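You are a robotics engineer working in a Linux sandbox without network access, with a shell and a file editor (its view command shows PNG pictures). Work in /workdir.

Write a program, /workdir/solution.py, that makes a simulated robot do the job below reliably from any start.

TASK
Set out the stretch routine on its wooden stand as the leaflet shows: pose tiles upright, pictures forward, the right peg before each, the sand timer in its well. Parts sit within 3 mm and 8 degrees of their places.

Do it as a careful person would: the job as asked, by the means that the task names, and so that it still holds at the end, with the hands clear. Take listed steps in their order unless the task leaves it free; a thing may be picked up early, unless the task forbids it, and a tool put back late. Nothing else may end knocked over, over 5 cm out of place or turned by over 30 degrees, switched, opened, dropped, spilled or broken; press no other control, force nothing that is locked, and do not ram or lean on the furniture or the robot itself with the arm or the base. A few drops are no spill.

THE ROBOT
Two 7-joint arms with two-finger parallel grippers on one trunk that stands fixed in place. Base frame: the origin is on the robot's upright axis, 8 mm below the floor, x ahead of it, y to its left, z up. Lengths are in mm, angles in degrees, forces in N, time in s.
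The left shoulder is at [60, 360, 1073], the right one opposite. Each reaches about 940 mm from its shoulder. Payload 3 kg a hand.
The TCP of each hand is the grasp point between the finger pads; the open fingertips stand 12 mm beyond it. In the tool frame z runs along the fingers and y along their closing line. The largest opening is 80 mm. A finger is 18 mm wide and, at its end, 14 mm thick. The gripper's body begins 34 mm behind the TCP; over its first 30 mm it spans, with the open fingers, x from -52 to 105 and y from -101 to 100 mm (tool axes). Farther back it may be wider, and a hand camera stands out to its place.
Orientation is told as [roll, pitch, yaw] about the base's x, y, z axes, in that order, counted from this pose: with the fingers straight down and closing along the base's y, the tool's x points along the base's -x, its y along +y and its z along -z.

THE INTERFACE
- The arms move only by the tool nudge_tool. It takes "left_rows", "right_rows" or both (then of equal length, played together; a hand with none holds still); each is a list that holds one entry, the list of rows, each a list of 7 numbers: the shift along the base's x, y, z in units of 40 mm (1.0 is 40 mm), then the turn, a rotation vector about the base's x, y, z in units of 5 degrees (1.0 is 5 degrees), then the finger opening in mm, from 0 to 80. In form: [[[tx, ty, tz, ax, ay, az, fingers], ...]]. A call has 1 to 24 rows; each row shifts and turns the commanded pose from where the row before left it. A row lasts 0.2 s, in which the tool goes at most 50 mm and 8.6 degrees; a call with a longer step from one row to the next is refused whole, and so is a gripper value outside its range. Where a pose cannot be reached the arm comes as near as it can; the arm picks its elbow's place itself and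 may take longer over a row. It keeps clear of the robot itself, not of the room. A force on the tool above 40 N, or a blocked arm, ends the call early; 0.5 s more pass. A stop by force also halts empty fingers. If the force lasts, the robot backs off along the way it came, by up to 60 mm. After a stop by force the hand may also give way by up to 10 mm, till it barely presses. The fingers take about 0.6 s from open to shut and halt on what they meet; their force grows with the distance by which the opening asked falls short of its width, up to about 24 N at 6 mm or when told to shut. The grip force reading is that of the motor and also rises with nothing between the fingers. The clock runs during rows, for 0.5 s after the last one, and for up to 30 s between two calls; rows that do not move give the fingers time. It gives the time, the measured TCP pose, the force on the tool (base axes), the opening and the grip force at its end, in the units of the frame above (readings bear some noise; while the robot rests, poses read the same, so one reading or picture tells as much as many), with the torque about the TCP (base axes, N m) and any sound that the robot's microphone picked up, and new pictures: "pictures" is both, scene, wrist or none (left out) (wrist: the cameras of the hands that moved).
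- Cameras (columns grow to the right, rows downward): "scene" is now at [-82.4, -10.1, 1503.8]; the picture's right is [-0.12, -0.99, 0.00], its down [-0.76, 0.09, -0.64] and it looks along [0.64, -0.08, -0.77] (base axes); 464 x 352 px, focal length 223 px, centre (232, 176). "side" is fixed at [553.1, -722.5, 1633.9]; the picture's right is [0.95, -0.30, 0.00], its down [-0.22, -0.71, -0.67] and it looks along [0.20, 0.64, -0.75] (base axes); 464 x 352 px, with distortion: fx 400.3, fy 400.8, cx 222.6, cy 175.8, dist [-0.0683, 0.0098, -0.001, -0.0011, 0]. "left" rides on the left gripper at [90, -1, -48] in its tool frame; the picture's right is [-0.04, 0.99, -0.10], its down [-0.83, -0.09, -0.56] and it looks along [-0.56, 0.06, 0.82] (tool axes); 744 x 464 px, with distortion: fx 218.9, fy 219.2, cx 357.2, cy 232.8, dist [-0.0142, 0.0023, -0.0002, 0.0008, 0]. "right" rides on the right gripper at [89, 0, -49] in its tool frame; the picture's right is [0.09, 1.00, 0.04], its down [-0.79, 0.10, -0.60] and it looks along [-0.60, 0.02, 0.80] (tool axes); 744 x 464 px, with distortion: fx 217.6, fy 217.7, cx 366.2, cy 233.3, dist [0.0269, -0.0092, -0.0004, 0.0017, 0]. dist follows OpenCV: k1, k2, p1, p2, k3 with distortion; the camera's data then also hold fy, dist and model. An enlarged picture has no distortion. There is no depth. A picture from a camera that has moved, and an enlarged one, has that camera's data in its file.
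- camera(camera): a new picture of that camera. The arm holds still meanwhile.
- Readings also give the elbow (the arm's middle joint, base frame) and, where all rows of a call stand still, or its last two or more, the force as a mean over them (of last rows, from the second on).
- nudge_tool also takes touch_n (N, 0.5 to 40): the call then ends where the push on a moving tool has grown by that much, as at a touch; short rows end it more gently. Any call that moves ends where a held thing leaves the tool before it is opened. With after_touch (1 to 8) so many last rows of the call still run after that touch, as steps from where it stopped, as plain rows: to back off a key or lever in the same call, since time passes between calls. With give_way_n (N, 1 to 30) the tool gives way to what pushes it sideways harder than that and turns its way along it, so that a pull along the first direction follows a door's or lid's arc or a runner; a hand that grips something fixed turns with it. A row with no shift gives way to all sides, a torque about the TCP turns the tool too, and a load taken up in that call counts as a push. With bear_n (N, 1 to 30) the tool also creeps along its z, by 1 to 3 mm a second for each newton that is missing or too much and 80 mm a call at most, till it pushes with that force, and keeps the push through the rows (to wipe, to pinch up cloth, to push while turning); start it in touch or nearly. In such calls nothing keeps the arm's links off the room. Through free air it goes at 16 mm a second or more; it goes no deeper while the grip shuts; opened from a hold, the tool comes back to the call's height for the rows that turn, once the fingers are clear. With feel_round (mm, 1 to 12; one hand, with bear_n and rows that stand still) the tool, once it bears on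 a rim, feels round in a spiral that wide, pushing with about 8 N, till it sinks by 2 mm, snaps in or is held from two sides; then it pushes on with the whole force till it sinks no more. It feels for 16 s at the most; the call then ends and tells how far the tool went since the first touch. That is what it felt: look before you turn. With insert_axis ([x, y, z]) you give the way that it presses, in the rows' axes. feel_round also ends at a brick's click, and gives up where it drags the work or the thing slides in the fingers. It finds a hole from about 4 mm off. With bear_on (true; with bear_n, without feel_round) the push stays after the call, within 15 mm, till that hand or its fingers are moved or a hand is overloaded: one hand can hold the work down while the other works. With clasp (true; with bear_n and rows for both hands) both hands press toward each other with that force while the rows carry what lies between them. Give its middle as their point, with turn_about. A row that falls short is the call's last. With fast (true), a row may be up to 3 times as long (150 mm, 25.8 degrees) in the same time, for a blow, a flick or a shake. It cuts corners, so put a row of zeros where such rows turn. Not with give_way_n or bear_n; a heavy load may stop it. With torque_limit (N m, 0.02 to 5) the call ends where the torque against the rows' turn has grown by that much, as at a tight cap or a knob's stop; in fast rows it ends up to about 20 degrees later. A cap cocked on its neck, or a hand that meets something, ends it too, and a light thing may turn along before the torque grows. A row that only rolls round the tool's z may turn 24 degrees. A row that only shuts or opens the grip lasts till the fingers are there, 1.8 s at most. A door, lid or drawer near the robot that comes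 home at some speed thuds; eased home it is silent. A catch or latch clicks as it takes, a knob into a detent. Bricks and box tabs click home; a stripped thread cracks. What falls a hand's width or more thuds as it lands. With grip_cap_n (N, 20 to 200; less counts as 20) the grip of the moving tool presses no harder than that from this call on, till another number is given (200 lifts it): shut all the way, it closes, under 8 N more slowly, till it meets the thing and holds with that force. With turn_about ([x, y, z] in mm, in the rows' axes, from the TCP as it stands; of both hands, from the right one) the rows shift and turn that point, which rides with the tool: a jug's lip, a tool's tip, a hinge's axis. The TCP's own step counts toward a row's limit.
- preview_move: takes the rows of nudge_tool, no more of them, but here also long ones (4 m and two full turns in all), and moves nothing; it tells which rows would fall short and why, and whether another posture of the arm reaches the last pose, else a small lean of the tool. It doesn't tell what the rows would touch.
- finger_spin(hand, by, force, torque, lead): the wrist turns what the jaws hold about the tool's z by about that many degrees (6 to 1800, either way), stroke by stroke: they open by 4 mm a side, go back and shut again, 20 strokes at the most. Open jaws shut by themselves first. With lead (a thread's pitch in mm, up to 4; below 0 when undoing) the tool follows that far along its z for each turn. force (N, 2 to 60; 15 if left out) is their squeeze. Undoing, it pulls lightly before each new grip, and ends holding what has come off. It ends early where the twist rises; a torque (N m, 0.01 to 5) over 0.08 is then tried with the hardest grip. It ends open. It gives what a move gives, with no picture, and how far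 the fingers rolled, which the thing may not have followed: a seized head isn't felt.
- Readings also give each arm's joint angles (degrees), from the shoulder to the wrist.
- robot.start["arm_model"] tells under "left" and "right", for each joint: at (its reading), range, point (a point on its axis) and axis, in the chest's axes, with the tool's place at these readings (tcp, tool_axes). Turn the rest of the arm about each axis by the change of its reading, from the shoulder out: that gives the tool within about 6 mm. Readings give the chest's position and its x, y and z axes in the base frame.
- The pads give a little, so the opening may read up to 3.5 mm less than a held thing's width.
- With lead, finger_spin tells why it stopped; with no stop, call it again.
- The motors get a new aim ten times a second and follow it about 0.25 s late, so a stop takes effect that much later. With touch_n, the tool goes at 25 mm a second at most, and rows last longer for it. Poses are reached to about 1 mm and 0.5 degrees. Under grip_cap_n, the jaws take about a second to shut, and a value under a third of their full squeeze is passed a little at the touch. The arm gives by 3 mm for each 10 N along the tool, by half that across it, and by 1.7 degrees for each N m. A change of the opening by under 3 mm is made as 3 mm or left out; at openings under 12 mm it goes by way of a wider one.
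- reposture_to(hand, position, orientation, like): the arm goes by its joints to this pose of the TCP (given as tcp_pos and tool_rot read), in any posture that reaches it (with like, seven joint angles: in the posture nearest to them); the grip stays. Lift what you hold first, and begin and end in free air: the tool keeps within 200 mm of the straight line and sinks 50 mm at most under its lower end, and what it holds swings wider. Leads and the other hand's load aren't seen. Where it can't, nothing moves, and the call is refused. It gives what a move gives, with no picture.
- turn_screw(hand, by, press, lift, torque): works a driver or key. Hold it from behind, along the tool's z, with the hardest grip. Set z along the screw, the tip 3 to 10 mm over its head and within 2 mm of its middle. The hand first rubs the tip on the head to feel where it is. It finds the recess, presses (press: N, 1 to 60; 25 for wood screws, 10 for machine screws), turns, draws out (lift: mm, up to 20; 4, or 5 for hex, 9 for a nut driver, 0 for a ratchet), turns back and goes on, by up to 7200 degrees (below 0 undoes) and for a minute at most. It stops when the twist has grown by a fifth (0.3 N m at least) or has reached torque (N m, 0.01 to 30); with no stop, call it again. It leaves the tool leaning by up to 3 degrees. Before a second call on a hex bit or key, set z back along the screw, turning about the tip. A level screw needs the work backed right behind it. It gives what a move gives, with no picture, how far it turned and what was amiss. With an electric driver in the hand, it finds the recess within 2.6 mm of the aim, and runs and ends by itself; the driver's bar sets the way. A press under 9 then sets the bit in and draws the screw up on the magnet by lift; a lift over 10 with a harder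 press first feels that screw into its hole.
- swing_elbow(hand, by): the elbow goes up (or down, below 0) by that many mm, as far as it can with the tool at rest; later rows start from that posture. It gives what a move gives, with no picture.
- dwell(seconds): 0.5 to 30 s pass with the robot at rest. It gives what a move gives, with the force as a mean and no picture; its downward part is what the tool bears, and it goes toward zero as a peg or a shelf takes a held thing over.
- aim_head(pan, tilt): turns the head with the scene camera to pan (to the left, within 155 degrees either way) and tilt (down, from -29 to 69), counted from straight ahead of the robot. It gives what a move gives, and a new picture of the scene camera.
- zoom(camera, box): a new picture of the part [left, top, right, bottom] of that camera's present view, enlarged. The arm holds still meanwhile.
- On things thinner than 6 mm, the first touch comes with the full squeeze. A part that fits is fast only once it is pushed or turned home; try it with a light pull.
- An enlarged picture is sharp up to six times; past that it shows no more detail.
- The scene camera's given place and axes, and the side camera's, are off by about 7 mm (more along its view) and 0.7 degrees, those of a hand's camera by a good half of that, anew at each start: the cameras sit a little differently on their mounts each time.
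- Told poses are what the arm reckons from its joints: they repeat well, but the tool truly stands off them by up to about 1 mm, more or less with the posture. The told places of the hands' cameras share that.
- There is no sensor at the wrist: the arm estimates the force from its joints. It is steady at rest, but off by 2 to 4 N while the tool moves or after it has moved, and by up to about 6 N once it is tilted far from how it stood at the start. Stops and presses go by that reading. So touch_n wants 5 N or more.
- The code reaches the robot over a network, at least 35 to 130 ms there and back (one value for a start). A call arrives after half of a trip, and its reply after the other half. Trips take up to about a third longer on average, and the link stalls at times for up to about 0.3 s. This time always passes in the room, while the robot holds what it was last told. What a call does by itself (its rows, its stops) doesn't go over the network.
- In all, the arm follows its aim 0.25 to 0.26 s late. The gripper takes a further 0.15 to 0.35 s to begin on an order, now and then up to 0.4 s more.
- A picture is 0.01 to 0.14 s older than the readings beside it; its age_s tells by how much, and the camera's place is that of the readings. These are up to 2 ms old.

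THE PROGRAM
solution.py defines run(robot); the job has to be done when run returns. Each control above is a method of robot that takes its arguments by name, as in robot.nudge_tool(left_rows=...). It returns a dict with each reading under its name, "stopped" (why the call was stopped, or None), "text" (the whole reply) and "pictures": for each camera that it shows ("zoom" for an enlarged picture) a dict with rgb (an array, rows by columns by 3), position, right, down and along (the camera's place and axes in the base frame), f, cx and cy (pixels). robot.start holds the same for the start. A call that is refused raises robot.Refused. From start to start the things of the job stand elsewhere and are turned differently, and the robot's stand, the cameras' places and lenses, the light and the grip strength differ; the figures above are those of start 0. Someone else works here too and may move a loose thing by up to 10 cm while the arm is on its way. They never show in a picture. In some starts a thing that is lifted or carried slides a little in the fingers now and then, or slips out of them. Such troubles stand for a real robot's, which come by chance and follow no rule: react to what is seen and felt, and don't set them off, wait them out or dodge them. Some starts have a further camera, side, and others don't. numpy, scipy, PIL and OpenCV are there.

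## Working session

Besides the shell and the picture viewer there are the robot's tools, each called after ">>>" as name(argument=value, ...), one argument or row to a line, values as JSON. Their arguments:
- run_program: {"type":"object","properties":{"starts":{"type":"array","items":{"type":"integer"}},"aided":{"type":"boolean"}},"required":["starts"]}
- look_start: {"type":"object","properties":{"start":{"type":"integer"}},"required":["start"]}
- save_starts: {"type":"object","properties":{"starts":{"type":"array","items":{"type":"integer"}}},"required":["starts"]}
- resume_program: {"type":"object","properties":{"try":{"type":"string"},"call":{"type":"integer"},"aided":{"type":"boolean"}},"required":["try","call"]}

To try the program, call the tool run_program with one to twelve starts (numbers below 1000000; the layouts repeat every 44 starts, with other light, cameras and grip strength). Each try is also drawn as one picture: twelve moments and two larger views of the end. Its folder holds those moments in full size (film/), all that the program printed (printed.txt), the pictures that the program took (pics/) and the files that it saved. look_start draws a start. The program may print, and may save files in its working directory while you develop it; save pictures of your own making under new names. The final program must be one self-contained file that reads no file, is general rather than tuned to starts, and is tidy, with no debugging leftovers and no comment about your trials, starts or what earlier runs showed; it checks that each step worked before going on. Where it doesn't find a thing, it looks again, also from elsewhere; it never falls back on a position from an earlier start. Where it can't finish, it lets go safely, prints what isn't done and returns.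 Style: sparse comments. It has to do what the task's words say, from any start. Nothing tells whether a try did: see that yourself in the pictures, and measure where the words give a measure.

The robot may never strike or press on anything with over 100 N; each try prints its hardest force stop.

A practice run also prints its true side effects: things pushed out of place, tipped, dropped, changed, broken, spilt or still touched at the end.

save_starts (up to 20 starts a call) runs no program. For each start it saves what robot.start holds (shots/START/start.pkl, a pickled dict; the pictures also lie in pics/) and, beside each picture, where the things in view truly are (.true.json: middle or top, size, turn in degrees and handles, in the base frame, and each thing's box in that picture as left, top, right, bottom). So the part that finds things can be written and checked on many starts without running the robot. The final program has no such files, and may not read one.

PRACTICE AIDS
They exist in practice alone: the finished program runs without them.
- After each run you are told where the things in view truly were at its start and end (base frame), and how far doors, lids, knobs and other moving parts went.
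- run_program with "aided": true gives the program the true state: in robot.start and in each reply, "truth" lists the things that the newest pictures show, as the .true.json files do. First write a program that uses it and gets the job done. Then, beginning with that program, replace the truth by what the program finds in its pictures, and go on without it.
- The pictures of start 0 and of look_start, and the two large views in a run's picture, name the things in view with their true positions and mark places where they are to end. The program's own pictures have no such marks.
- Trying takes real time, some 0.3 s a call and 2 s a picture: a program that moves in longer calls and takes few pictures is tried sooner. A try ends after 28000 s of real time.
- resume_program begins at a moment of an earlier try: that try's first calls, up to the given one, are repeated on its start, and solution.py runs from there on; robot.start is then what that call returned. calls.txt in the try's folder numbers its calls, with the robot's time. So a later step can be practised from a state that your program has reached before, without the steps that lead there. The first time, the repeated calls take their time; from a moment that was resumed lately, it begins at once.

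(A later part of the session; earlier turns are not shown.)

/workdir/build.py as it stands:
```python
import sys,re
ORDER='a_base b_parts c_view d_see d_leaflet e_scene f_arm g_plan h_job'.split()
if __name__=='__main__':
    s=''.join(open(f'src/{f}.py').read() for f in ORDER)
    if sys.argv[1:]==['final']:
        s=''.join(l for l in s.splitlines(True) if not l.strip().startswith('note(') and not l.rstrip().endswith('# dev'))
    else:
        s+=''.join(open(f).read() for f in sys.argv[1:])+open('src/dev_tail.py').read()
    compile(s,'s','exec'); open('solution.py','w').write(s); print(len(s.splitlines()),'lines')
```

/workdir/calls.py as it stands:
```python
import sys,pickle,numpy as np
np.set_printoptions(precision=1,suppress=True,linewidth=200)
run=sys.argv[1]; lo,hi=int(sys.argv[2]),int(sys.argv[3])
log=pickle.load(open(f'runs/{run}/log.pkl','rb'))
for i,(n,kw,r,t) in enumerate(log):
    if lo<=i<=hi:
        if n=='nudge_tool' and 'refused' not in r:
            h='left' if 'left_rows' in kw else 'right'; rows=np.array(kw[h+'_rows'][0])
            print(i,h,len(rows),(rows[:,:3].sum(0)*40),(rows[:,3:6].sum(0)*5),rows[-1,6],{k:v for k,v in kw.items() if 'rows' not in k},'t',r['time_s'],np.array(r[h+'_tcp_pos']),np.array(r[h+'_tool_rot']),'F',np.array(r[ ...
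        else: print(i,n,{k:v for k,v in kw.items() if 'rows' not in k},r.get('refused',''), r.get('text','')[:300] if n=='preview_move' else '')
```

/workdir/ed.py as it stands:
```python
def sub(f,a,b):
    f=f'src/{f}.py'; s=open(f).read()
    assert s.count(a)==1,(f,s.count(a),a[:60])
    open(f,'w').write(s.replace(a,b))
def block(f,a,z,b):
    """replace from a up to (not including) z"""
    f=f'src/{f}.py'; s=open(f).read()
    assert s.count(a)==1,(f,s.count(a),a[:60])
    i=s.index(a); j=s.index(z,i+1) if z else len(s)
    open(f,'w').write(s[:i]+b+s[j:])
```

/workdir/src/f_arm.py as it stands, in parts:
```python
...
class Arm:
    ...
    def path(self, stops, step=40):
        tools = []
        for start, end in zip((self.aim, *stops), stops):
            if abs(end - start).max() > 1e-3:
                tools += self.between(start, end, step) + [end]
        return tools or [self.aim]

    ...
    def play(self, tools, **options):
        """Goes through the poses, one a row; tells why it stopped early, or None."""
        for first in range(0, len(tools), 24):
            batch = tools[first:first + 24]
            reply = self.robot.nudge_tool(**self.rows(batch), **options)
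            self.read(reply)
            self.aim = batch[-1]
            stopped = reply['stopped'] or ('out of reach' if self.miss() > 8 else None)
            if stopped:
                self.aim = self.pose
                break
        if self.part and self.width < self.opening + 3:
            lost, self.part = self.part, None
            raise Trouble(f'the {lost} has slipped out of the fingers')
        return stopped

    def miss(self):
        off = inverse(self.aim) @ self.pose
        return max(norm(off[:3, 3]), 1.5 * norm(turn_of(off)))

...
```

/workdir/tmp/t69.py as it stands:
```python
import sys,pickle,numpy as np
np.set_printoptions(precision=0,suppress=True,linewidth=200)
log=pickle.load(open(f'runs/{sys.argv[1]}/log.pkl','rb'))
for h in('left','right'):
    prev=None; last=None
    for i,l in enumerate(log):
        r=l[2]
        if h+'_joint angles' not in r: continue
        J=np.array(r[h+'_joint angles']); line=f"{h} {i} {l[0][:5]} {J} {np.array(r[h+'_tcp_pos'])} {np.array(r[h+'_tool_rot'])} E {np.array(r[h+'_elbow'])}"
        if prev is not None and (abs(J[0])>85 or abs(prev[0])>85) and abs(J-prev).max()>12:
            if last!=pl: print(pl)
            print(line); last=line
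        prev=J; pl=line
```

```bash
cd /workdir && python calls.py 022_start151 110 114 | cut -c1-215; python calls.py 022_start153 244 248 | cut -c1-215;  python calls.py 022_start151 422 425 | cut -c1-215; python tmp/t69.py 022_start152 | cut -c1-150 | head -14
```

```text
110 left 6 [  1.3   0.2 -12.3] [0.2 0.  0.2] 44.0 {'touch_n': 12} t 224.5 [763.4  56.1 924. ] [   0.     8.5 -179.1] F [0.3 0.6 1.8] w 52.1 stopped in row 6 (left hand): the force on the tool changed by as much 
111 left 22 [ 0.  0. -3.] [ 0. -0. -0.] 44.0 {} t 229.5 [763.5  55.9 923.7] [   0.2    8.2 -179.3] F [ 0.8 -2.1  4.7] w 52.1  
112 left 5 [-2.5 -0.  -7.3] [-0.   0.4 -0.1] 44.0 {'touch_n': 15} t 231.1 [763.1  55.7 923.7] [   0.     8.5 -179.4] F [ 4.3 -1.7 14.3] w 52.1  
113 left 6 [ 0.  0. 22.] [0. 0. 0.] 44.0 {} t 232.8 [761.   56.7 936. ] [   0.2    8.2 -179.3] F [-0.2 -1.   0.1] w 52.1  
114 left 15 [-161.9  -74.2  -36.4] [ 0. -0. -0.] 44.0 {} t 236.5 [599.4 -18.8 899. ] [  -0.2    7.9 -179.3] F [ 0.3 -0.4 -0.1] w 52.1  
244 right 7 [  0.7   0.4 -19. ] [-0.  -0.3  0. ] 44.0 {'touch_n': 12} t 484.8 [753.8  41.  873.7] [  0.   30.3 177.4] F [-1.2 -0.7 -0.1] w 52.0 stopped in row 6 (right hand): the force on the tool changed by as muc 
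245 right 22 [-0.  0. -3.] [-0. -0. -0.] 44.0 {} t 489.7 [753.7  41.3 873.7] [ -0.1  30.8 177.3] F [-0.5 -1.6  4.6] w 52.0  
246 right 5 [-1.5 -0.2 -7.5] [0.  0.3 0. ] 44.0 {'touch_n': 15} t 491.3 [753.4  41.7 873.5] [ -0.2  31.  177.3] F [-0.4 -3.1 14. ] w 52.0  
247 right 6 [ 0.  0. 22.] [-0. -0.  0.] 44.0 {} t 493.1 [752.6  41.  884.7] [ -0.1  30.3 177.4] F [ 0.4  0.4 -2.3] w 52.0  
248 right 15 [ -89.4 -131.8   -7.4] [-0.  0. -0.] 44.0 {} t 496.8 [663.1 -91.  877.2] [  0.2  30.2 177.6] F [ 0.2 -1.3  0.7] w 52.0  
422 left 22 [-0.  0. -3.] [ 0. -0. -0.] 6.0 {} t 797.5 [726.8  55.1 893. ] [   0.1   14.  -179. ] F [ 0.8 -1.9  3.3] w 13.2  
423 left 6 [ -0.8   0.  -11.2] [ 0.3  0.5 -0. ] 6.0 {'touch_n': 15} t 799.3 [729.6  55.4 890.4] [   0.1   14.4 -178.9] F [ 6.4  0.7 12.5] w 13.2  
424 left 8 [-4.4  0.4  3. ] [ 0.1  0.2 -0.1] 6.0 {} t 801.5 [721.7  56.5 884.5] [  -0.3   13.6 -179. ] F [ 1.3  0.4 -0.5] w 13.4  
425 left 6 [ 0.  0. 22.] [ 0. -0.  0.] 6.0 {} t 803.2 [721.7  56.3 905.3] [  -0.3   13.7 -179.1] F [ 1.1 -0.2 -1.9] w 13.2  
left 807 nudge [-53.  40.  60. 128. -26.  32. -69.] [596. 237. 860.] [  0. -20. -91.] E [ 258.  502. 1290.]
left 808 nudge [-144.   52.  133.  144.  -36.   80.  -80.] [ 400.  500. 1100.] [ -0.  -0. -90.] E [ -78.  535. 1311.]
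left 809 repos [ -11.  -34.  -10.  147.   -6.   67. -107.] [ 400.  500. 1100.] [ -0.  -0. -90.] E [ -51.  354. 1380.]
right 703 nudge [ 59.  31. -23. 115. -33.  11. -54.] [596.  53. 890.] [-28.  16. 123.] E [ 206. -182. 1305.]
right 704 nudge [103.  45. -60. 124. -73.  25. -37.] [541.   9. 882.] [ -0.  65. 164.] E [  72.  -96. 1265.]
right 716 nudge [102.  47. -59. 123. -72.  25. -36.] [540.   8. 872.] [  0.  65. 164.] E [  73.  -91. 1258.]
right 717 nudge [ 119.   41. -147.  146.   22.   71. -132.] [ 400. -500. 1100.] [-0. -0. 90.] E [  25. -204. 1358.]
right 718 repos [ -11.  -34.  -10.  146.   -6.   67. -107.] [ 400. -501. 1100.] [ 0. -0. 90.] E [ -50. -354. 1381.]
```

```bash
cd /workdir && cat > tmp/e4.py <<'E'
import sys; sys.path.insert(0,'.')
from ed import *
sub('f_arm','''            stopped = reply['stopped'] or ('out of reach' if self.miss() > 8 else None)
''','''            astray = self.miss() > 8 and 'touch_n' not in options
            stopped = reply['stopped'] or ('out of reach' if astray else None)
''')
E
python tmp/e4.py && python build.py
```

```text
1970 lines
```

>>> run_program(
  starts=[154,155,156,157,158,159,160,161,162,163,178,179],
)

```text
start 154: the program ran to its end; ended at 783 s after 479 calls; force stops 0; side effects: none; picture: runs/023_start154/film.png
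truly, at the start (base frame, mm): cobra pose tile middle [651.0, -154.0, 848.0], turned -87.0 degrees; left twist pose tile middle [687.0, 353.0, 848.0], turned -87.0 degrees; right twist pose tile middle [775.0, -147.0, 848.0], turned -87.0 degrees; half plank pose tile middle [564.0, 347.0, 848.0], turned -87.0 degrees; child pose tile middle [713.0, -150.0, 848.0], turned -87.0 degrees; down dog pose tile middle [749.0, 356.0, 848.0], turned -87.0 degrees; tall kneeling pose tile middle [625.0, 350.0, 848.0], turned -87.0 degrees; side bend pose tile middle [589.0, -157.0, 848.0], turned -87.0 degrees; breath peg middle [559.0, 199.0, 830.0], turned -87.0 degrees; breath peg middle [563.0, 115.0, 830.0], turned -87.0 degrees; breath peg middle [570.0, -11.0, 830.0], turned -87.0 degrees; breath peg middle [557.0, 241.0, 830.0], turned -87.0 degrees; breath peg middle [568.0, 31.0, 830.0], turned -87.0 degrees; breath peg middle [558.0, -125.0, 826.0], turned 130.0 degrees; breath peg middle [561.0, 157.0, 830.0], turned -87.0 degrees; breath peg middle [565.0, 73.0, 830.0], turned -87.0 degrees
truly, at the end (base frame, mm): cobra pose tile middle [763.0, 249.0, 881.0], turned -87.0 degrees; left twist pose tile middle [768.0, 175.0, 881.0], turned -87.0 degrees; right twist pose tile middle [771.0, 102.0, 881.0], turned -87.0 degrees; half plank pose tile middle [775.0, 28.0, 881.0], turned -87.0 degrees; child pose tile middle [699.0, 246.0, 853.0], turned -87.0 degrees; down dog pose tile middle [704.0, 173.0, 853.0], turned -88.0 degrees; tall kneeling pose tile middle [708.0, 99.0, 853.0], turned -87.0 degrees; side bend pose tile middle [711.0, 25.0, 853.0], turned -88.0 degrees; breath peg middle [671.0, 171.0, 836.0], turned -85.0 degrees; breath peg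 middle [675.0, 97.0, 836.0], turned -88.0 degrees; breath peg middle [736.0, 174.0, 864.0], turned -87.0 degrees; breath peg middle [743.0, 26.0, 864.0], turned -86.0 degrees; breath peg middle [668.0, 245.0, 836.0], turned -87.0 degrees; breath peg middle [731.0, 248.0, 864.0], turned 137.0 degrees; breath peg middle [739.0, 101.0, 864.0], turned -86.0 degrees; breath peg middle [679.0, 23.0, 836.0], turned -90.0 degrees
real 1004 in calls 713 cpu 87

start 155: the program ran to its end; ended at 885 s after 538 calls; force stops 0; side effects: none; picture: runs/023_start155/film.png
truly, at the start (base frame, mm): cobra pose tile middle [763.0, 267.0, 849.0], turned -84.0 degrees; left twist pose tile middle [824.0, 274.0, 849.0], turned -84.0 degrees; right twist pose tile middle [615.0, 257.0, 846.0], turned 94.0 degrees; half plank pose tile middle [815.0, -234.0, 849.0], turned 96.0 degrees; child pose tile middle [753.0, -241.0, 849.0], turned -84.0 degrees; down dog pose tile middle [877.0, -228.0, 849.0], turned -84.0 degrees; tall kneeling pose tile middle [692.0, -247.0, 849.0], turned 96.0 degrees; side bend pose tile middle [701.0, 261.0, 849.0], turned 96.0 degrees; breath peg middle [651.0, 23.0, 831.0], turned -13.0 degrees; breath peg middle [643.0, 107.0, 831.0], turned 4.0 degrees; breath peg middle [647.0, 65.0, 831.0], turned -33.0 degrees; breath peg middle [664.0, -102.0, 831.0], turned 112.0 degrees; breath peg middle [660.0, -60.0, 831.0], turned 162.0 degrees; breath peg middle [638.0, 149.0, 831.0], turned 22.0 degrees; breath peg middle [686.0, -140.0, 831.0], turned -162.0 degrees; breath peg middle [656.0, -19.0, 831.0], turned -144.0 degrees
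truly, at the end (base frame, mm): cobra pose tile middle [844.0, 168.0, 882.0], turned -84.0 degrees; left twist pose tile middle [852.0, 95.0, 882.0], turned -85.0 degrees; right twist pose tile middle [860.0, 21.0, 882.0], turned -84.0 degrees; half plank pose tile middle [867.0, -52.0, 882.0], turned -84.0 degrees; child pose tile middle [781.0, 162.0, 854.0], turned -85.0 degrees; down dog pose tile middle [788.0, 88.0, 854.0], turned -84.0 degrees; tall kneeling pose tile middle [796.0, 15.0, 854.0], turned -84.0 degrees; side bend pose tile middle [804.0, -59.0, 854.0], turned -85.0 degrees; breath peg middle [757.0, 85.0, 837.0], turned -12.0 degrees; breath peg middle [828.0, 18.0, 865.0], turned 3.0 degrees; breath peg middle [820.0, 91.0, 865.0], turned -34.0 degrees; breath peg middle [835.0, -56.0, 865.0], turned 125.0 degrees; breath peg middle [749.0, 158.0, 837.0], turned 165.0 degrees; breath peg middle [772.0, -62.0, 837.0], turned 36.0 degrees; breath peg middle [764.0, 11.0, 837.0], turned -155.0 degrees; breath peg middle [812.0, 165.0, 865.0], turned -141.0 degrees
real 1260 in calls 835 cpu 132

start 156: the program ran to its end; ended at 988 s after 609 calls; force stops 0; side effects: none; picture: runs/023_start156/film.png
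truly, at the start (base frame, mm): cobra pose tile middle [886.0, 83.0, 845.0], turned 83.0 degrees; left twist pose tile middle [644.0, -397.0, 845.0], turned -97.0 degrees; right twist pose tile middle [829.0, -418.0, 845.0], turned 83.0 degrees; half plank pose tile middle [824.0, 90.0, 845.0], turned -97.0 degrees; child pose tile middle [706.0, -404.0, 845.0], turned 83.0 degrees; down dog pose tile middle [767.0, -411.0, 845.0], turned 83.0 degrees; tall kneeling pose tile middle [701.0, 104.0, 845.0], turned 83.0 degrees; side bend pose tile middle [763.0, 97.0, 845.0], turned 83.0 degrees; breath peg middle [663.0, -124.0, 827.0], turned -125.0 degrees; breath peg middle [673.0, -41.0, 827.0], turned -26.0 degrees; breath peg middle [649.0, -250.0, 827.0], turned -97.0 degrees; breath peg middle [709.0, 29.0, 823.0], turned 97.0 degrees; breath peg middle [654.0, -208.0, 827.0], turned 118.0 degrees; breath peg middle [644.0, -291.0, 827.0], turned 161.0 degrees; breath peg middle [668.0, -83.0, 827.0], turned -32.0 degrees; breath peg middle [658.0, -166.0, 827.0], turned 119.0 degrees
truly, at the end (base frame, mm): cobra pose tile middle [883.0, -25.0, 878.0], turned -96.0 degrees; left twist pose tile middle [874.0, -98.0, 878.0], turned -96.0 degrees; right twist pose tile middle [866.0, -172.0, 878.0], turned -97.0 degrees; half plank pose tile middle [858.0, -245.0, 878.0], turned -97.0 degrees; child pose tile middle [819.0, -17.0, 850.0], turned -96.0 degrees; down dog pose tile middle [811.0, -91.0, 850.0], turned -96.0 degrees; tall kneeling pose tile middle [802.0, -165.0, 850.0], turned -97.0 degrees; side bend pose tile middle [794.0, -238.0, 850.0], turned -97.0 degrees; breath peg middle [779.0, -87.0, 833.0], turned -139.0 degrees; breath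 peg middle [842.0, -95.0, 861.0], turned -25.0 degrees; breath peg middle [770.0, -160.0, 833.0], turned -67.0 degrees; breath peg middle [826.0, -241.0, 861.0], turned 98.0 degrees; breath peg middle [787.0, -14.0, 833.0], turned 116.0 degrees; breath peg middle [763.0, -235.0, 833.0], turned 176.0 degrees; breath peg middle [834.0, -168.0, 861.0], turned -31.0 degrees; breath peg middle [851.0, -21.0, 861.0], turned 133.0 degrees
real 1158 in calls 938 cpu 84

start 157: the program ran to its end; ended at 1118 s after 646 calls; force stops 0; side effects: none; picture: runs/023_start157/film.png
truly, at the start (base frame, mm): cobra pose tile middle [842.0, 122.0, 840.0], turned 83.0 degrees; left twist pose tile middle [844.0, -386.0, 840.0], turned 83.0 degrees; right twist pose tile middle [904.0, 115.0, 840.0], turned 83.0 degrees; half plank pose tile middle [780.0, 130.0, 840.0], turned 85.0 degrees; child pose tile middle [719.0, 137.0, 840.0], turned -97.0 degrees; down dog pose tile middle [659.0, -364.0, 840.0], turned 83.0 degrees; tall kneeling pose tile middle [782.0, -378.0, 840.0], turned 83.0 degrees; side bend pose tile middle [721.0, -371.0, 840.0], turned 83.0 degrees; breath peg middle [670.0, -174.0, 822.0], turned 23.0 degrees; breath peg middle [679.0, -91.0, 822.0], turned -97.0 degrees; breath peg middle [665.0, -216.0, 822.0], turned -87.0 degrees; breath peg middle [695.0, 79.0, 818.0], turned -82.0 degrees; breath peg middle [689.0, -8.0, 822.0], turned 28.0 degrees; breath peg middle [660.0, -258.0, 822.0], turned -60.0 degrees; breath peg middle [684.0, -49.0, 822.0], turned 26.0 degrees; breath peg middle [674.0, -133.0, 822.0], turned -97.0 degrees
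truly, at the end (base frame, mm): cobra pose tile middle [899.0, 8.0, 873.0], turned -97.0 degrees; left twist pose tile middle [891.0, -66.0, 873.0], turned -97.0 degrees; right twist pose tile middle [882.0, -139.0, 873.0], turned -98.0 degrees; half plank pose tile middle [873.0, -213.0, 873.0], turned -97.0 degrees; child pose tile middle [836.0, 15.0, 845.0], turned -98.0 degrees; down dog pose tile middle [827.0, -59.0, 845.0], turned -97.0 degrees; tall kneeling pose tile middle [818.0, -132.0, 845.0], turned -97.0 degrees; side bend pose tile middle [809.0, -206.0, 845.0], turned -97.0 degrees; breath peg middle [868.0, 12.0, 856.0], turned 9.0 degrees; breath peg middle [859.0, -62.0, 856.0], turned -97.0 degrees; breath peg middle [787.0, -128.0, 828.0], turned -73.0 degrees; breath peg middle [841.0, -209.0, 856.0], turned -93.0 degrees; breath peg middle [804.0, 19.0, 828.0], turned 14.0 degrees; breath peg middle [778.0, -201.0, 828.0], turned -31.0 degrees; breath peg middle [850.0, -136.0, 856.0], turned 27.0 degrees; breath peg middle [796.0, -54.0, 828.0], turned -111.0 degrees
real 1346 in calls 998 cpu 108

start 158: the program ran to its end; ended at 1032 s after 615 calls; force stops 0; side effects: none; picture: runs/023_start158/film.png
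truly, at the start (base frame, mm): cobra pose tile middle [683.0, -312.0, 849.0], turned -90.0 degrees; left twist pose tile middle [749.0, 191.0, 849.0], turned -90.0 degrees; right twist pose tile middle [807.0, -313.0, 849.0], turned -90.0 degrees; half plank pose tile middle [625.0, 192.0, 849.0], turned -90.0 degrees; child pose tile middle [745.0, -313.0, 849.0], turned -90.0 degrees; down dog pose tile middle [811.0, 191.0, 849.0], turned -90.0 degrees; tall kneeling pose tile middle [687.0, 192.0, 849.0], turned -90.0 degrees; side bend pose tile middle [621.0, -312.0, 849.0], turned -90.0 degrees; breath peg middle [657.0, 76.0, 817.0], turned 84.0 degrees; breath peg middle [611.0, -39.0, 831.0], turned -90.0 degrees; breath peg middle [610.0, -165.0, 831.0], turned -90.0 degrees; breath peg middle [640.0, 122.0, 827.0], turned -136.0 degrees; breath peg middle [648.0, -111.0, 817.0], turned -91.0 degrees; breath peg middle [610.0, -207.0, 831.0], turned -90.0 degrees; breath peg middle [612.0, 3.0, 831.0], turned -90.0 degrees; breath peg middle [611.0, -81.0, 831.0], turned -90.0 degrees
truly, at the end (base frame, mm): cobra pose tile middle [819.0, 84.0, 882.0], turned -91.0 degrees; left twist pose tile middle [819.0, 9.0, 882.0], turned -90.0 degrees; right twist pose tile middle [817.0, -65.0, 882.0], turned -91.0 degrees; half plank pose tile middle [817.0, -138.0, 882.0], turned -90.0 degrees; child pose tile middle [755.0, 84.0, 854.0], turned -90.0 degrees; down dog pose tile middle [754.0, 10.0, 854.0], turned -91.0 degrees; tall kneeling pose tile middle [753.0, -64.0, 854.0], turned -91.0 degrees; side bend pose tile middle [753.0, -137.0, 854.0], turned -90.0 degrees; breath peg middle [720.0, -137.0, 837.0], turned 164.0 degrees; breath peg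 middle [722.0, -63.0, 837.0], turned -92.0 degrees; breath peg middle [787.0, 10.0, 865.0], turned -91.0 degrees; breath peg middle [785.0, -138.0, 865.0], turned -138.0 degrees; breath peg middle [723.0, 85.0, 837.0], turned -135.0 degrees; breath peg middle [787.0, 84.0, 865.0], turned -93.0 degrees; breath peg middle [786.0, -64.0, 865.0], turned -91.0 degrees; breath peg middle [722.0, 11.0, 837.0], turned -90.0 degrees
real 1377 in calls 952 cpu 134

start 159: the program ran to its end; ended at 981 s after 574 calls; force stops 0; side effects: none; picture: runs/023_start159/film.png
truly, at the start (base frame, mm): cobra pose tile middle [743.0, -223.0, 845.0], turned -87.0 degrees; left twist pose tile middle [779.0, 283.0, 845.0], turned -87.0 degrees; right twist pose tile middle [867.0, -217.0, 845.0], turned -87.0 degrees; half plank pose tile middle [655.0, 277.0, 845.0], turned -87.0 degrees; child pose tile middle [805.0, -220.0, 845.0], turned -87.0 degrees; down dog pose tile middle [841.0, 287.0, 845.0], turned -87.0 degrees; tall kneeling pose tile middle [717.0, 280.0, 845.0], turned -87.0 degrees; side bend pose tile middle [682.0, -227.0, 845.0], turned -87.0 degrees; breath peg middle [651.0, 129.0, 827.0], turned -87.0 degrees; breath peg middle [655.0, 45.0, 827.0], turned -87.0 degrees; breath peg middle [662.0, -80.0, 827.0], turned -87.0 degrees; breath peg middle [680.0, 165.0, 823.0], turned 159.0 degrees; breath peg middle [660.0, -39.0, 827.0], turned -87.0 degrees; breath peg middle [706.0, -149.0, 813.0], turned -77.0 degrees; breath peg middle [653.0, 87.0, 827.0], turned -87.0 degrees; breath peg middle [657.0, 3.0, 827.0], turned -87.0 degrees
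truly, at the end (base frame, mm): cobra pose tile middle [855.0, 181.0, 878.0], turned -86.0 degrees; left twist pose tile middle [859.0, 106.0, 878.0], turned -87.0 degrees; right twist pose tile middle [863.0, 32.0, 878.0], turned -87.0 degrees; half plank pose tile middle [867.0, -41.0, 878.0], turned -87.0 degrees; child pose tile middle [791.0, 177.0, 850.0], turned -87.0 degrees; down dog pose tile middle [795.0, 103.0, 850.0], turned -87.0 degrees; tall kneeling pose tile middle [799.0, 29.0, 850.0], turned -87.0 degrees; side bend pose tile middle [803.0, -45.0, 850.0], turned -87.0 degrees; breath peg middle [763.0, 101.0, 833.0], turned -88.0 degrees; breath peg middle [827.0, 105.0, 861.0], turned -85.0 degrees; breath peg middle [767.0, 28.0, 833.0], turned -87.0 degrees; breath peg middle [835.0, -43.0, 861.0], turned 164.0 degrees; breath peg middle [759.0, 175.0, 833.0], turned -87.0 degrees; breath peg middle [771.0, -47.0, 833.0], turned -87.0 degrees; breath peg middle [832.0, 31.0, 861.0], turned -86.0 degrees; breath peg middle [823.0, 179.0, 861.0], turned -88.0 degrees
real 1349 in calls 894 cpu 177

start 160: the program ran to its end; ended at 3730 s after 1500 calls; force stops 0; side effects: none; picture: runs/023_start160/film.png
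truly, at the start (base frame, mm): cobra pose tile middle [608.0, -170.0, 857.0], turned 89.0 degrees; left twist pose tile middle [806.0, 329.0, 857.0], turned 88.0 degrees; right twist pose tile middle [682.0, 332.0, 857.0], turned -91.0 degrees; half plank pose tile middle [670.0, -172.0, 857.0], turned -91.0 degrees; child pose tile middle [620.0, 333.0, 857.0], turned 89.0 degrees; down dog pose tile middle [732.0, -173.0, 857.0], turned -91.0 degrees; tall kneeling pose tile middle [744.0, 331.0, 857.0], turned -91.0 degrees; side bend pose tile middle [794.0, -175.0, 857.0], turned 89.0 degrees; breath peg middle [604.0, 187.0, 839.0], turned -91.0 degrees; breath peg middle [602.0, 103.0, 839.0], turned -91.0 degrees; breath peg middle [599.0, -23.0, 839.0], turned -91.0 degrees; breath peg middle [599.0, 261.0, 835.0], turned 81.0 degrees; breath peg middle [600.0, 19.0, 839.0], turned -91.0 degrees; breath peg middle [576.0, -113.0, 835.0], turned -98.0 degrees; breath peg middle [603.0, 145.0, 839.0], turned 29.0 degrees; breath peg middle [601.0, 61.0, 839.0], turned -91.0 degrees
truly, at the end (base frame, mm): cobra pose tile middle [838.0, 236.0, 854.0], turned -88.0 degrees; left twist pose tile middle [669.0, 40.0, 834.0], turned -91.0 degrees; right twist pose tile middle [810.0, 79.0, 890.0], turned -91.0 degrees; half plank pose tile middle [608.0, -171.0, 857.0], turned -91.0 degrees; child pose tile middle [620.0, 334.0, 857.0], turned 89.0 degrees; down dog pose tile middle [733.0, -173.0, 857.0], turned -91.0 degrees; tall kneeling pose tile middle [744.0, 331.0, 857.0], turned -91.0 degrees; side bend pose tile middle [795.0, -175.0, 857.0], turned 89.0 degrees; breath peg middle [605.0, 187.0, 839.0], turned -91.0 degrees; breath peg middle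 [603.0, 103.0, 839.0], turned -91.0 degrees; breath peg middle [600.0, -23.0, 839.0], turned -91.0 degrees; breath peg middle [599.0, 261.0, 835.0], turned 81.0 degrees; breath peg middle [601.0, 19.0, 839.0], turned -91.0 degrees; breath peg middle [577.0, -113.0, 835.0], turned -98.0 degrees; breath peg middle [604.0, 145.0, 839.0], turned 29.0 degrees; breath peg middle [602.0, 61.0, 839.0], turned -91.0 degrees
tile does not seem to be where it was
the pink tile does not seem to be where it was
the white sand timer does not seem to be where it was
the red peg does not seem to be where it was
the orange tile does not seem to be where it was
the orange tile does not seem to be where it was
the pink tile does not seem to be where it was
the hand met something on its way to the orange tile
the yellow tile does not seem to be where it was
the hand met something on its way to the orange tile
the yellow tile has slipped out of the fingers
the left arm did not get there: out of reach
the orange tile does not go into its seat
the orange tile does not seem to be where it was
the left arm did not get there: out of reach
the pink tile does not seem to be where it was
the yellow tile does not seem to be where it was
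the left arm did not get there: out of reach
the black peg does not seem to be where it was
the yellow tile does not seem to be where it was
the yellow tile does not seem to be where it was
the yellow tile met something above its seat
the left arm did not get there: out of reach
the yellow tile does not go into its seat
the stand does not seem to be where it was
the yellow tile does not seem to be where it was
the yellow tile could not be lifted safely
the stand does not seem to be where it was
CRASH Traceback (most recent call last):
  File "solution.py", line 1964, in run
    _run(Rec())
    ~~~~^^^^^^^
  File "solution.py", line 1924, in run
    stage()
    ~~~~~^^
  File "solution.py", line 1906, in set_out
    self.survey(retry=idle)
    ~~~~~~~~~~~^^^^^^^^^^^^
  File "solution.py", line 1520, in survey
    views = [self.look_from(arm, scene.mat.pose, post)
             ~~~~~~~~~~~~~~^^^^^^^^^^^^^^^^^^^^^^^^^^^
  File "solution.py", line 1452, in look_from
    self.travel(arm, arm.within_reach(tool @ TOOL_DOWN, 25))
    ~~~~~~~~~~~^^^^^^^^^^^^^^^^^^^^^^^^^^^^^^^^^^^^^^^^^^^^^
  File "solution.py", line 1394, in travel
    arm.go(*self.way(arm, end), end)
    ~~~~~~^^^^^^^^^^^^^^^^^^^^^^^^^^
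  File "solution.py", line 1018, in go
    if stopped := self.play(self.path(stops, step)):
                  ~~~~~~~~~^^^^^^^^^^^^^^^^^^^^^^^^
  File "solution.py", line 998, in play
    reply = self.robot.nudge_tool(**self.rows(batch), **options)
  File "solution.py", line 1952, in call
    if len(log) > 1500: raise RuntimeError('too many calls')
                        ^^^^^^^^^^^^^^^^^^^^^^^^^^^^^^^^^^^^
RuntimeError: too many calls

real 21868 in calls 3004 cpu 18420

start 161: the program ran to its end; ended at 1383 s after 813 calls; force stops 0; side effects: none; picture: runs/023_start161/film.png
truly, at the start (base frame, mm): cobra pose tile middle [876.0, 128.0, 854.0], turned 88.0 degrees; left twist pose tile middle [814.0, 131.0, 854.0], turned 87.0 degrees; right twist pose tile middle [752.0, 134.0, 854.0], turned 87.0 degrees; half plank pose tile middle [690.0, 138.0, 854.0], turned 87.0 degrees; child pose tile middle [788.0, -372.0, 854.0], turned 87.0 degrees; down dog pose tile middle [850.0, -375.0, 854.0], turned 87.0 degrees; tall kneeling pose tile middle [664.0, -366.0, 854.0], turned 87.0 degrees; side bend pose tile middle [726.0, -369.0, 854.0], turned -93.0 degrees; breath peg middle [641.0, 37.0, 822.0], turned 87.0 degrees; breath peg middle [667.0, -93.0, 836.0], turned -93.0 degrees; breath peg middle [660.0, -218.0, 836.0], turned 96.0 degrees; breath peg middle [658.0, -260.0, 836.0], turned 45.0 degrees; breath peg middle [662.0, -176.0, 836.0], turned -93.0 degrees; breath peg middle [655.0, 81.0, 832.0], turned -160.0 degrees; breath peg middle [669.0, -51.0, 836.0], turned -6.0 degrees; breath peg middle [664.0, -134.0, 836.0], turned -87.0 degrees
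truly, at the end (base frame, mm): cobra pose tile middle [880.0, 20.0, 887.0], turned -93.0 degrees; left twist pose tile middle [876.0, -53.0, 887.0], turned -93.0 degrees; right twist pose tile middle [872.0, -128.0, 887.0], turned -93.0 degrees; half plank pose tile middle [868.0, -202.0, 887.0], turned -92.0 degrees; child pose tile middle [816.0, 24.0, 859.0], turned -92.0 degrees; down dog pose tile middle [812.0, -51.0, 859.0], turned -93.0 degrees; tall kneeling pose tile middle [808.0, -124.0, 859.0], turned -93.0 degrees; side bend pose tile middle [804.0, -199.0, 859.0], turned -93.0 degrees; breath peg middle [772.0, -196.0, 842.0], turned 44.0 degrees; breath peg middle [840.0, -125.0, 870.0], turned -92.0 degrees; breath peg middle [776.0, -122.0, 842.0], turned 127.0 degrees; breath peg middle [783.0, 25.0, 842.0], turned 59.0 degrees; breath peg middle [836.0, -200.0, 870.0], turned -78.0 degrees; breath peg middle [780.0, -48.0, 842.0], turned -164.0 degrees; breath peg middle [844.0, -52.0, 870.0], turned -6.0 degrees; breath peg middle [847.0, 22.0, 870.0], turned -83.0 degrees
the white sand timer does not seem to be where it was
real 1776 in calls 1297 cpu 178

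start 162: the program ran to its end; ended at 810 s after 489 calls; force stops 0; side effects: none; picture: runs/023_start162/film.png
truly, at the start (base frame, mm): cobra pose tile middle [795.0, 376.0, 849.0], turned 95.0 degrees; left twist pose tile middle [763.0, -130.0, 849.0], turned -87.0 degrees; right twist pose tile middle [671.0, 369.0, 849.0], turned 93.0 degrees; half plank pose tile middle [611.0, -143.0, 846.0], turned -74.0 degrees; child pose tile middle [733.0, 373.0, 849.0], turned -87.0 degrees; down dog pose tile middle [609.0, 365.0, 849.0], turned 93.0 degrees; tall kneeling pose tile middle [701.0, -134.0, 849.0], turned -87.0 degrees; side bend pose tile middle [825.0, -127.0, 849.0], turned -87.0 degrees; breath peg middle [618.0, 8.0, 831.0], turned 149.0 degrees; breath peg middle [611.0, 134.0, 831.0], turned -87.0 degrees; breath peg middle [606.0, 218.0, 831.0], turned -94.0 degrees; breath peg middle [630.0, 281.0, 827.0], turned -64.0 degrees; breath peg middle [638.0, -29.0, 831.0], turned 174.0 degrees; breath peg middle [613.0, 92.0, 831.0], turned -154.0 degrees; breath peg middle [608.0, 176.0, 831.0], turned -87.0 degrees; breath peg middle [616.0, 50.0, 831.0], turned 81.0 degrees
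truly, at the end (base frame, mm): cobra pose tile middle [810.0, 269.0, 882.0], turned -86.0 degrees; left twist pose tile middle [814.0, 197.0, 882.0], turned -86.0 degrees; right twist pose tile middle [819.0, 122.0, 882.0], turned -87.0 degrees; half plank pose tile middle [823.0, 48.0, 882.0], turned -87.0 degrees; child pose tile middle [747.0, 266.0, 854.0], turned -86.0 degrees; down dog pose tile middle [750.0, 192.0, 854.0], turned -87.0 degrees; tall kneeling pose tile middle [755.0, 118.0, 854.0], turned -86.0 degrees; side bend pose tile middle [760.0, 45.0, 854.0], turned -87.0 degrees; breath peg middle [778.0, 268.0, 865.0], turned 150.0 degrees; breath peg middle [787.0, 120.0, 865.0], turned -102.0 degrees; breath peg middle [723.0, 117.0, 837.0], turned -96.0 degrees; breath peg middle [714.0, 264.0, 837.0], turned -132.0 degrees; breath peg middle [791.0, 46.0, 865.0], turned 169.0 degrees; breath peg middle [728.0, 43.0, 837.0], turned -142.0 degrees; breath peg middle [782.0, 194.0, 865.0], turned -101.0 degrees; breath peg middle [719.0, 191.0, 837.0], turned 79.0 degrees
real 1201 in calls 750 cpu 135

start 163: the program ran to its end; ended at 1138 s after 667 calls; force stops 0; side effects: none; picture: runs/023_start163/film.png
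truly, at the start (base frame, mm): cobra pose tile middle [732.0, -239.0, 845.0], turned -83.0 degrees; left twist pose tile middle [734.0, 269.0, 845.0], turned -83.0 degrees; right twist pose tile middle [855.0, -225.0, 845.0], turned -83.0 degrees; half plank pose tile middle [611.0, 254.0, 845.0], turned -83.0 degrees; child pose tile middle [793.0, -232.0, 845.0], turned -83.0 degrees; down dog pose tile middle [796.0, 276.0, 845.0], turned -83.0 degrees; tall kneeling pose tile middle [673.0, 261.0, 845.0], turned -83.0 degrees; side bend pose tile middle [670.0, -246.0, 845.0], turned -83.0 degrees; breath peg middle [589.0, 135.0, 823.0], turned -117.0 degrees; breath peg middle [626.0, 23.0, 827.0], turned -83.0 degrees; breath peg middle [641.0, -102.0, 827.0], turned -83.0 degrees; breath peg middle [619.0, 195.0, 823.0], turned -26.0 degrees; breath peg middle [636.0, -60.0, 827.0], turned -83.0 degrees; breath peg middle [646.0, -144.0, 827.0], turned -83.0 degrees; breath peg middle [621.0, 65.0, 827.0], turned -83.0 degrees; breath peg middle [667.0, -9.0, 813.0], turned -82.0 degrees
truly, at the end (base frame, mm): cobra pose tile middle [817.0, 171.0, 878.0], turned -84.0 degrees; left twist pose tile middle [826.0, 97.0, 878.0], turned -84.0 degrees; right twist pose tile middle [835.0, 24.0, 878.0], turned -83.0 degrees; half plank pose tile middle [843.0, -49.0, 878.0], turned -84.0 degrees; child pose tile middle [753.0, 163.0, 850.0], turned -83.0 degrees; down dog pose tile middle [762.0, 89.0, 850.0], turned -83.0 degrees; tall kneeling pose tile middle [771.0, 17.0, 850.0], turned -83.0 degrees; side bend pose tile middle [780.0, -58.0, 850.0], turned -83.0 degrees; breath peg middle [730.0, 86.0, 833.0], turned -113.0 degrees; breath peg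 middle [802.0, 20.0, 861.0], turned -70.0 degrees; breath peg middle [794.0, 93.0, 861.0], turned -83.0 degrees; breath peg middle [811.0, -53.0, 861.0], turned -12.0 degrees; breath peg middle [722.0, 159.0, 833.0], turned -70.0 degrees; breath peg middle [785.0, 167.0, 861.0], turned -70.0 degrees; breath peg middle [739.0, 13.0, 833.0], turned -68.0 degrees; breath peg middle [747.0, -61.0, 833.0], turned -132.0 degrees
the purple tile has slipped out of the fingers
the red peg has slipped out of the fingers
real 1486 in calls 1012 cpu 197

start 178: the program ran to its end; ended at 904 s after 535 calls; force stops 0; side effects: none; picture: runs/023_start178/film.png
truly, at the start (base frame, mm): cobra pose tile middle [811.0, 250.0, 839.0], turned -86.0 degrees; left twist pose tile middle [725.0, -262.0, 839.0], turned -86.0 degrees; right twist pose tile middle [787.0, -257.0, 839.0], turned 94.0 degrees; half plank pose tile middle [849.0, -252.0, 839.0], turned -86.0 degrees; child pose tile middle [688.0, 241.0, 839.0], turned -86.0 degrees; down dog pose tile middle [626.0, 236.0, 839.0], turned -86.0 degrees; tall kneeling pose tile middle [750.0, 246.0, 839.0], turned -86.0 degrees; side bend pose tile middle [663.0, -266.0, 839.0], turned 94.0 degrees; breath peg middle [625.0, 89.0, 821.0], turned 167.0 degrees; breath peg middle [637.0, -79.0, 821.0], turned -138.0 degrees; breath peg middle [640.0, -120.0, 821.0], turned -86.0 degrees; breath peg middle [605.0, 176.0, 817.0], turned 134.0 degrees; breath peg middle [644.0, -162.0, 821.0], turned 5.0 degrees; breath peg middle [631.0, 5.0, 821.0], turned -66.0 degrees; breath peg middle [634.0, -37.0, 821.0], turned -152.0 degrees; breath peg middle [628.0, 47.0, 821.0], turned 116.0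 degrees
truly, at the end (base frame, mm): cobra pose tile middle [828.0, 144.0, 872.0], turned -85.0 degrees; left twist pose tile middle [834.0, 70.0, 872.0], turned -86.0 degrees; right twist pose tile middle [839.0, -3.0, 872.0], turned -86.0 degrees; half plank pose tile middle [845.0, -77.0, 872.0], turned -86.0 degrees; child pose tile middle [765.0, 139.0, 844.0], turned -86.0 degrees; down dog pose tile middle [770.0, 65.0, 844.0], turned -86.0 degrees; tall kneeling pose tile middle [776.0, -8.0, 844.0], turned -86.0 degrees; side bend pose tile middle [781.0, -82.0, 844.0], turned -85.0 degrees; breath peg middle [738.0, 63.0, 827.0], turned 167.0 degrees; breath peg middle [802.0, 68.0, 855.0], turned -138.0 degrees; breath peg middle [807.0, -6.0, 855.0], turned -86.0 degrees; breath peg middle [813.0, -80.0, 855.0], turned 134.0 degrees; breath peg middle [733.0, 137.0, 827.0], turned 6.0 degrees; breath peg middle [796.0, 142.0, 855.0], turned -65.0 degrees; breath peg middle [743.0, -10.0, 827.0], turned -153.0 degrees; breath peg middle [749.0, -84.0, 827.0], turned 129.0 degrees
real 1053 in calls 799 cpu 89

start 179: the program ran to its end; ended at 956 s after 574 calls; force stops 0; side effects: none; picture: runs/023_start179/film.png
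truly, at the start (base frame, mm): cobra pose tile middle [824.0, -301.0, 847.0], turned 90.0 degrees; left twist pose tile middle [638.0, -301.0, 847.0], turned -90.0 degrees; right twist pose tile middle [640.0, 203.0, 847.0], turned -90.0 degrees; half plank pose tile middle [764.0, 203.0, 847.0], turned -90.0 degrees; child pose tile middle [826.0, 203.0, 847.0], turned -90.0 degrees; down dog pose tile middle [762.0, -301.0, 847.0], turned -90.0 degrees; tall kneeling pose tile middle [702.0, 203.0, 847.0], turned 90.0 degrees; side bend pose tile middle [700.0, -301.0, 847.0], turned 90.0 degrees; breath peg middle [627.0, 56.0, 829.0], turned -169.0 degrees; breath peg middle [627.0, -70.0, 829.0], turned 107.0 degrees; breath peg middle [626.0, -154.0, 829.0], turned 140.0 degrees; breath peg middle [618.0, 134.0, 825.0], turned -149.0 degrees; breath peg middle [626.0, -112.0, 829.0], turned 128.0 degrees; breath peg middle [626.0, -196.0, 829.0], turned -94.0 degrees; breath peg middle [627.0, 14.0, 829.0], turned -90.0 degrees; breath peg middle [627.0, -28.0, 829.0], turned -65.0 degrees
truly, at the end (base frame, mm): cobra pose tile middle [834.0, 95.0, 880.0], turned -90.0 degrees; left twist pose tile middle [834.0, 21.0, 880.0], turned -90.0 degrees; right twist pose tile middle [834.0, -52.0, 880.0], turned -91.0 degrees; half plank pose tile middle [834.0, -126.0, 880.0], turned -90.0 degrees; child pose tile middle [770.0, 95.0, 852.0], turned -91.0 degrees; down dog pose tile middle [770.0, 22.0, 852.0], turned -90.0 degrees; tall kneeling pose tile middle [770.0, -53.0, 852.0], turned -90.0 degrees; side bend pose tile middle [769.0, -126.0, 852.0], turned -90.0 degrees; breath peg middle [737.0, -126.0, 835.0], turned -170.0 degrees; breath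 peg middle [802.0, 22.0, 863.0], turned 107.0 degrees; breath peg middle [801.0, -52.0, 863.0], turned 140.0 degrees; breath peg middle [739.0, 96.0, 835.0], turned -119.0 degrees; breath peg middle [801.0, -126.0, 863.0], turned 142.0 degrees; breath peg middle [802.0, 95.0, 863.0], turned -93.0 degrees; breath peg middle [738.0, -52.0, 835.0], turned -89.0 degrees; breath peg middle [738.0, 22.0, 835.0], turned -65.0 degrees
real 1143 in calls 870 cpu 93
```

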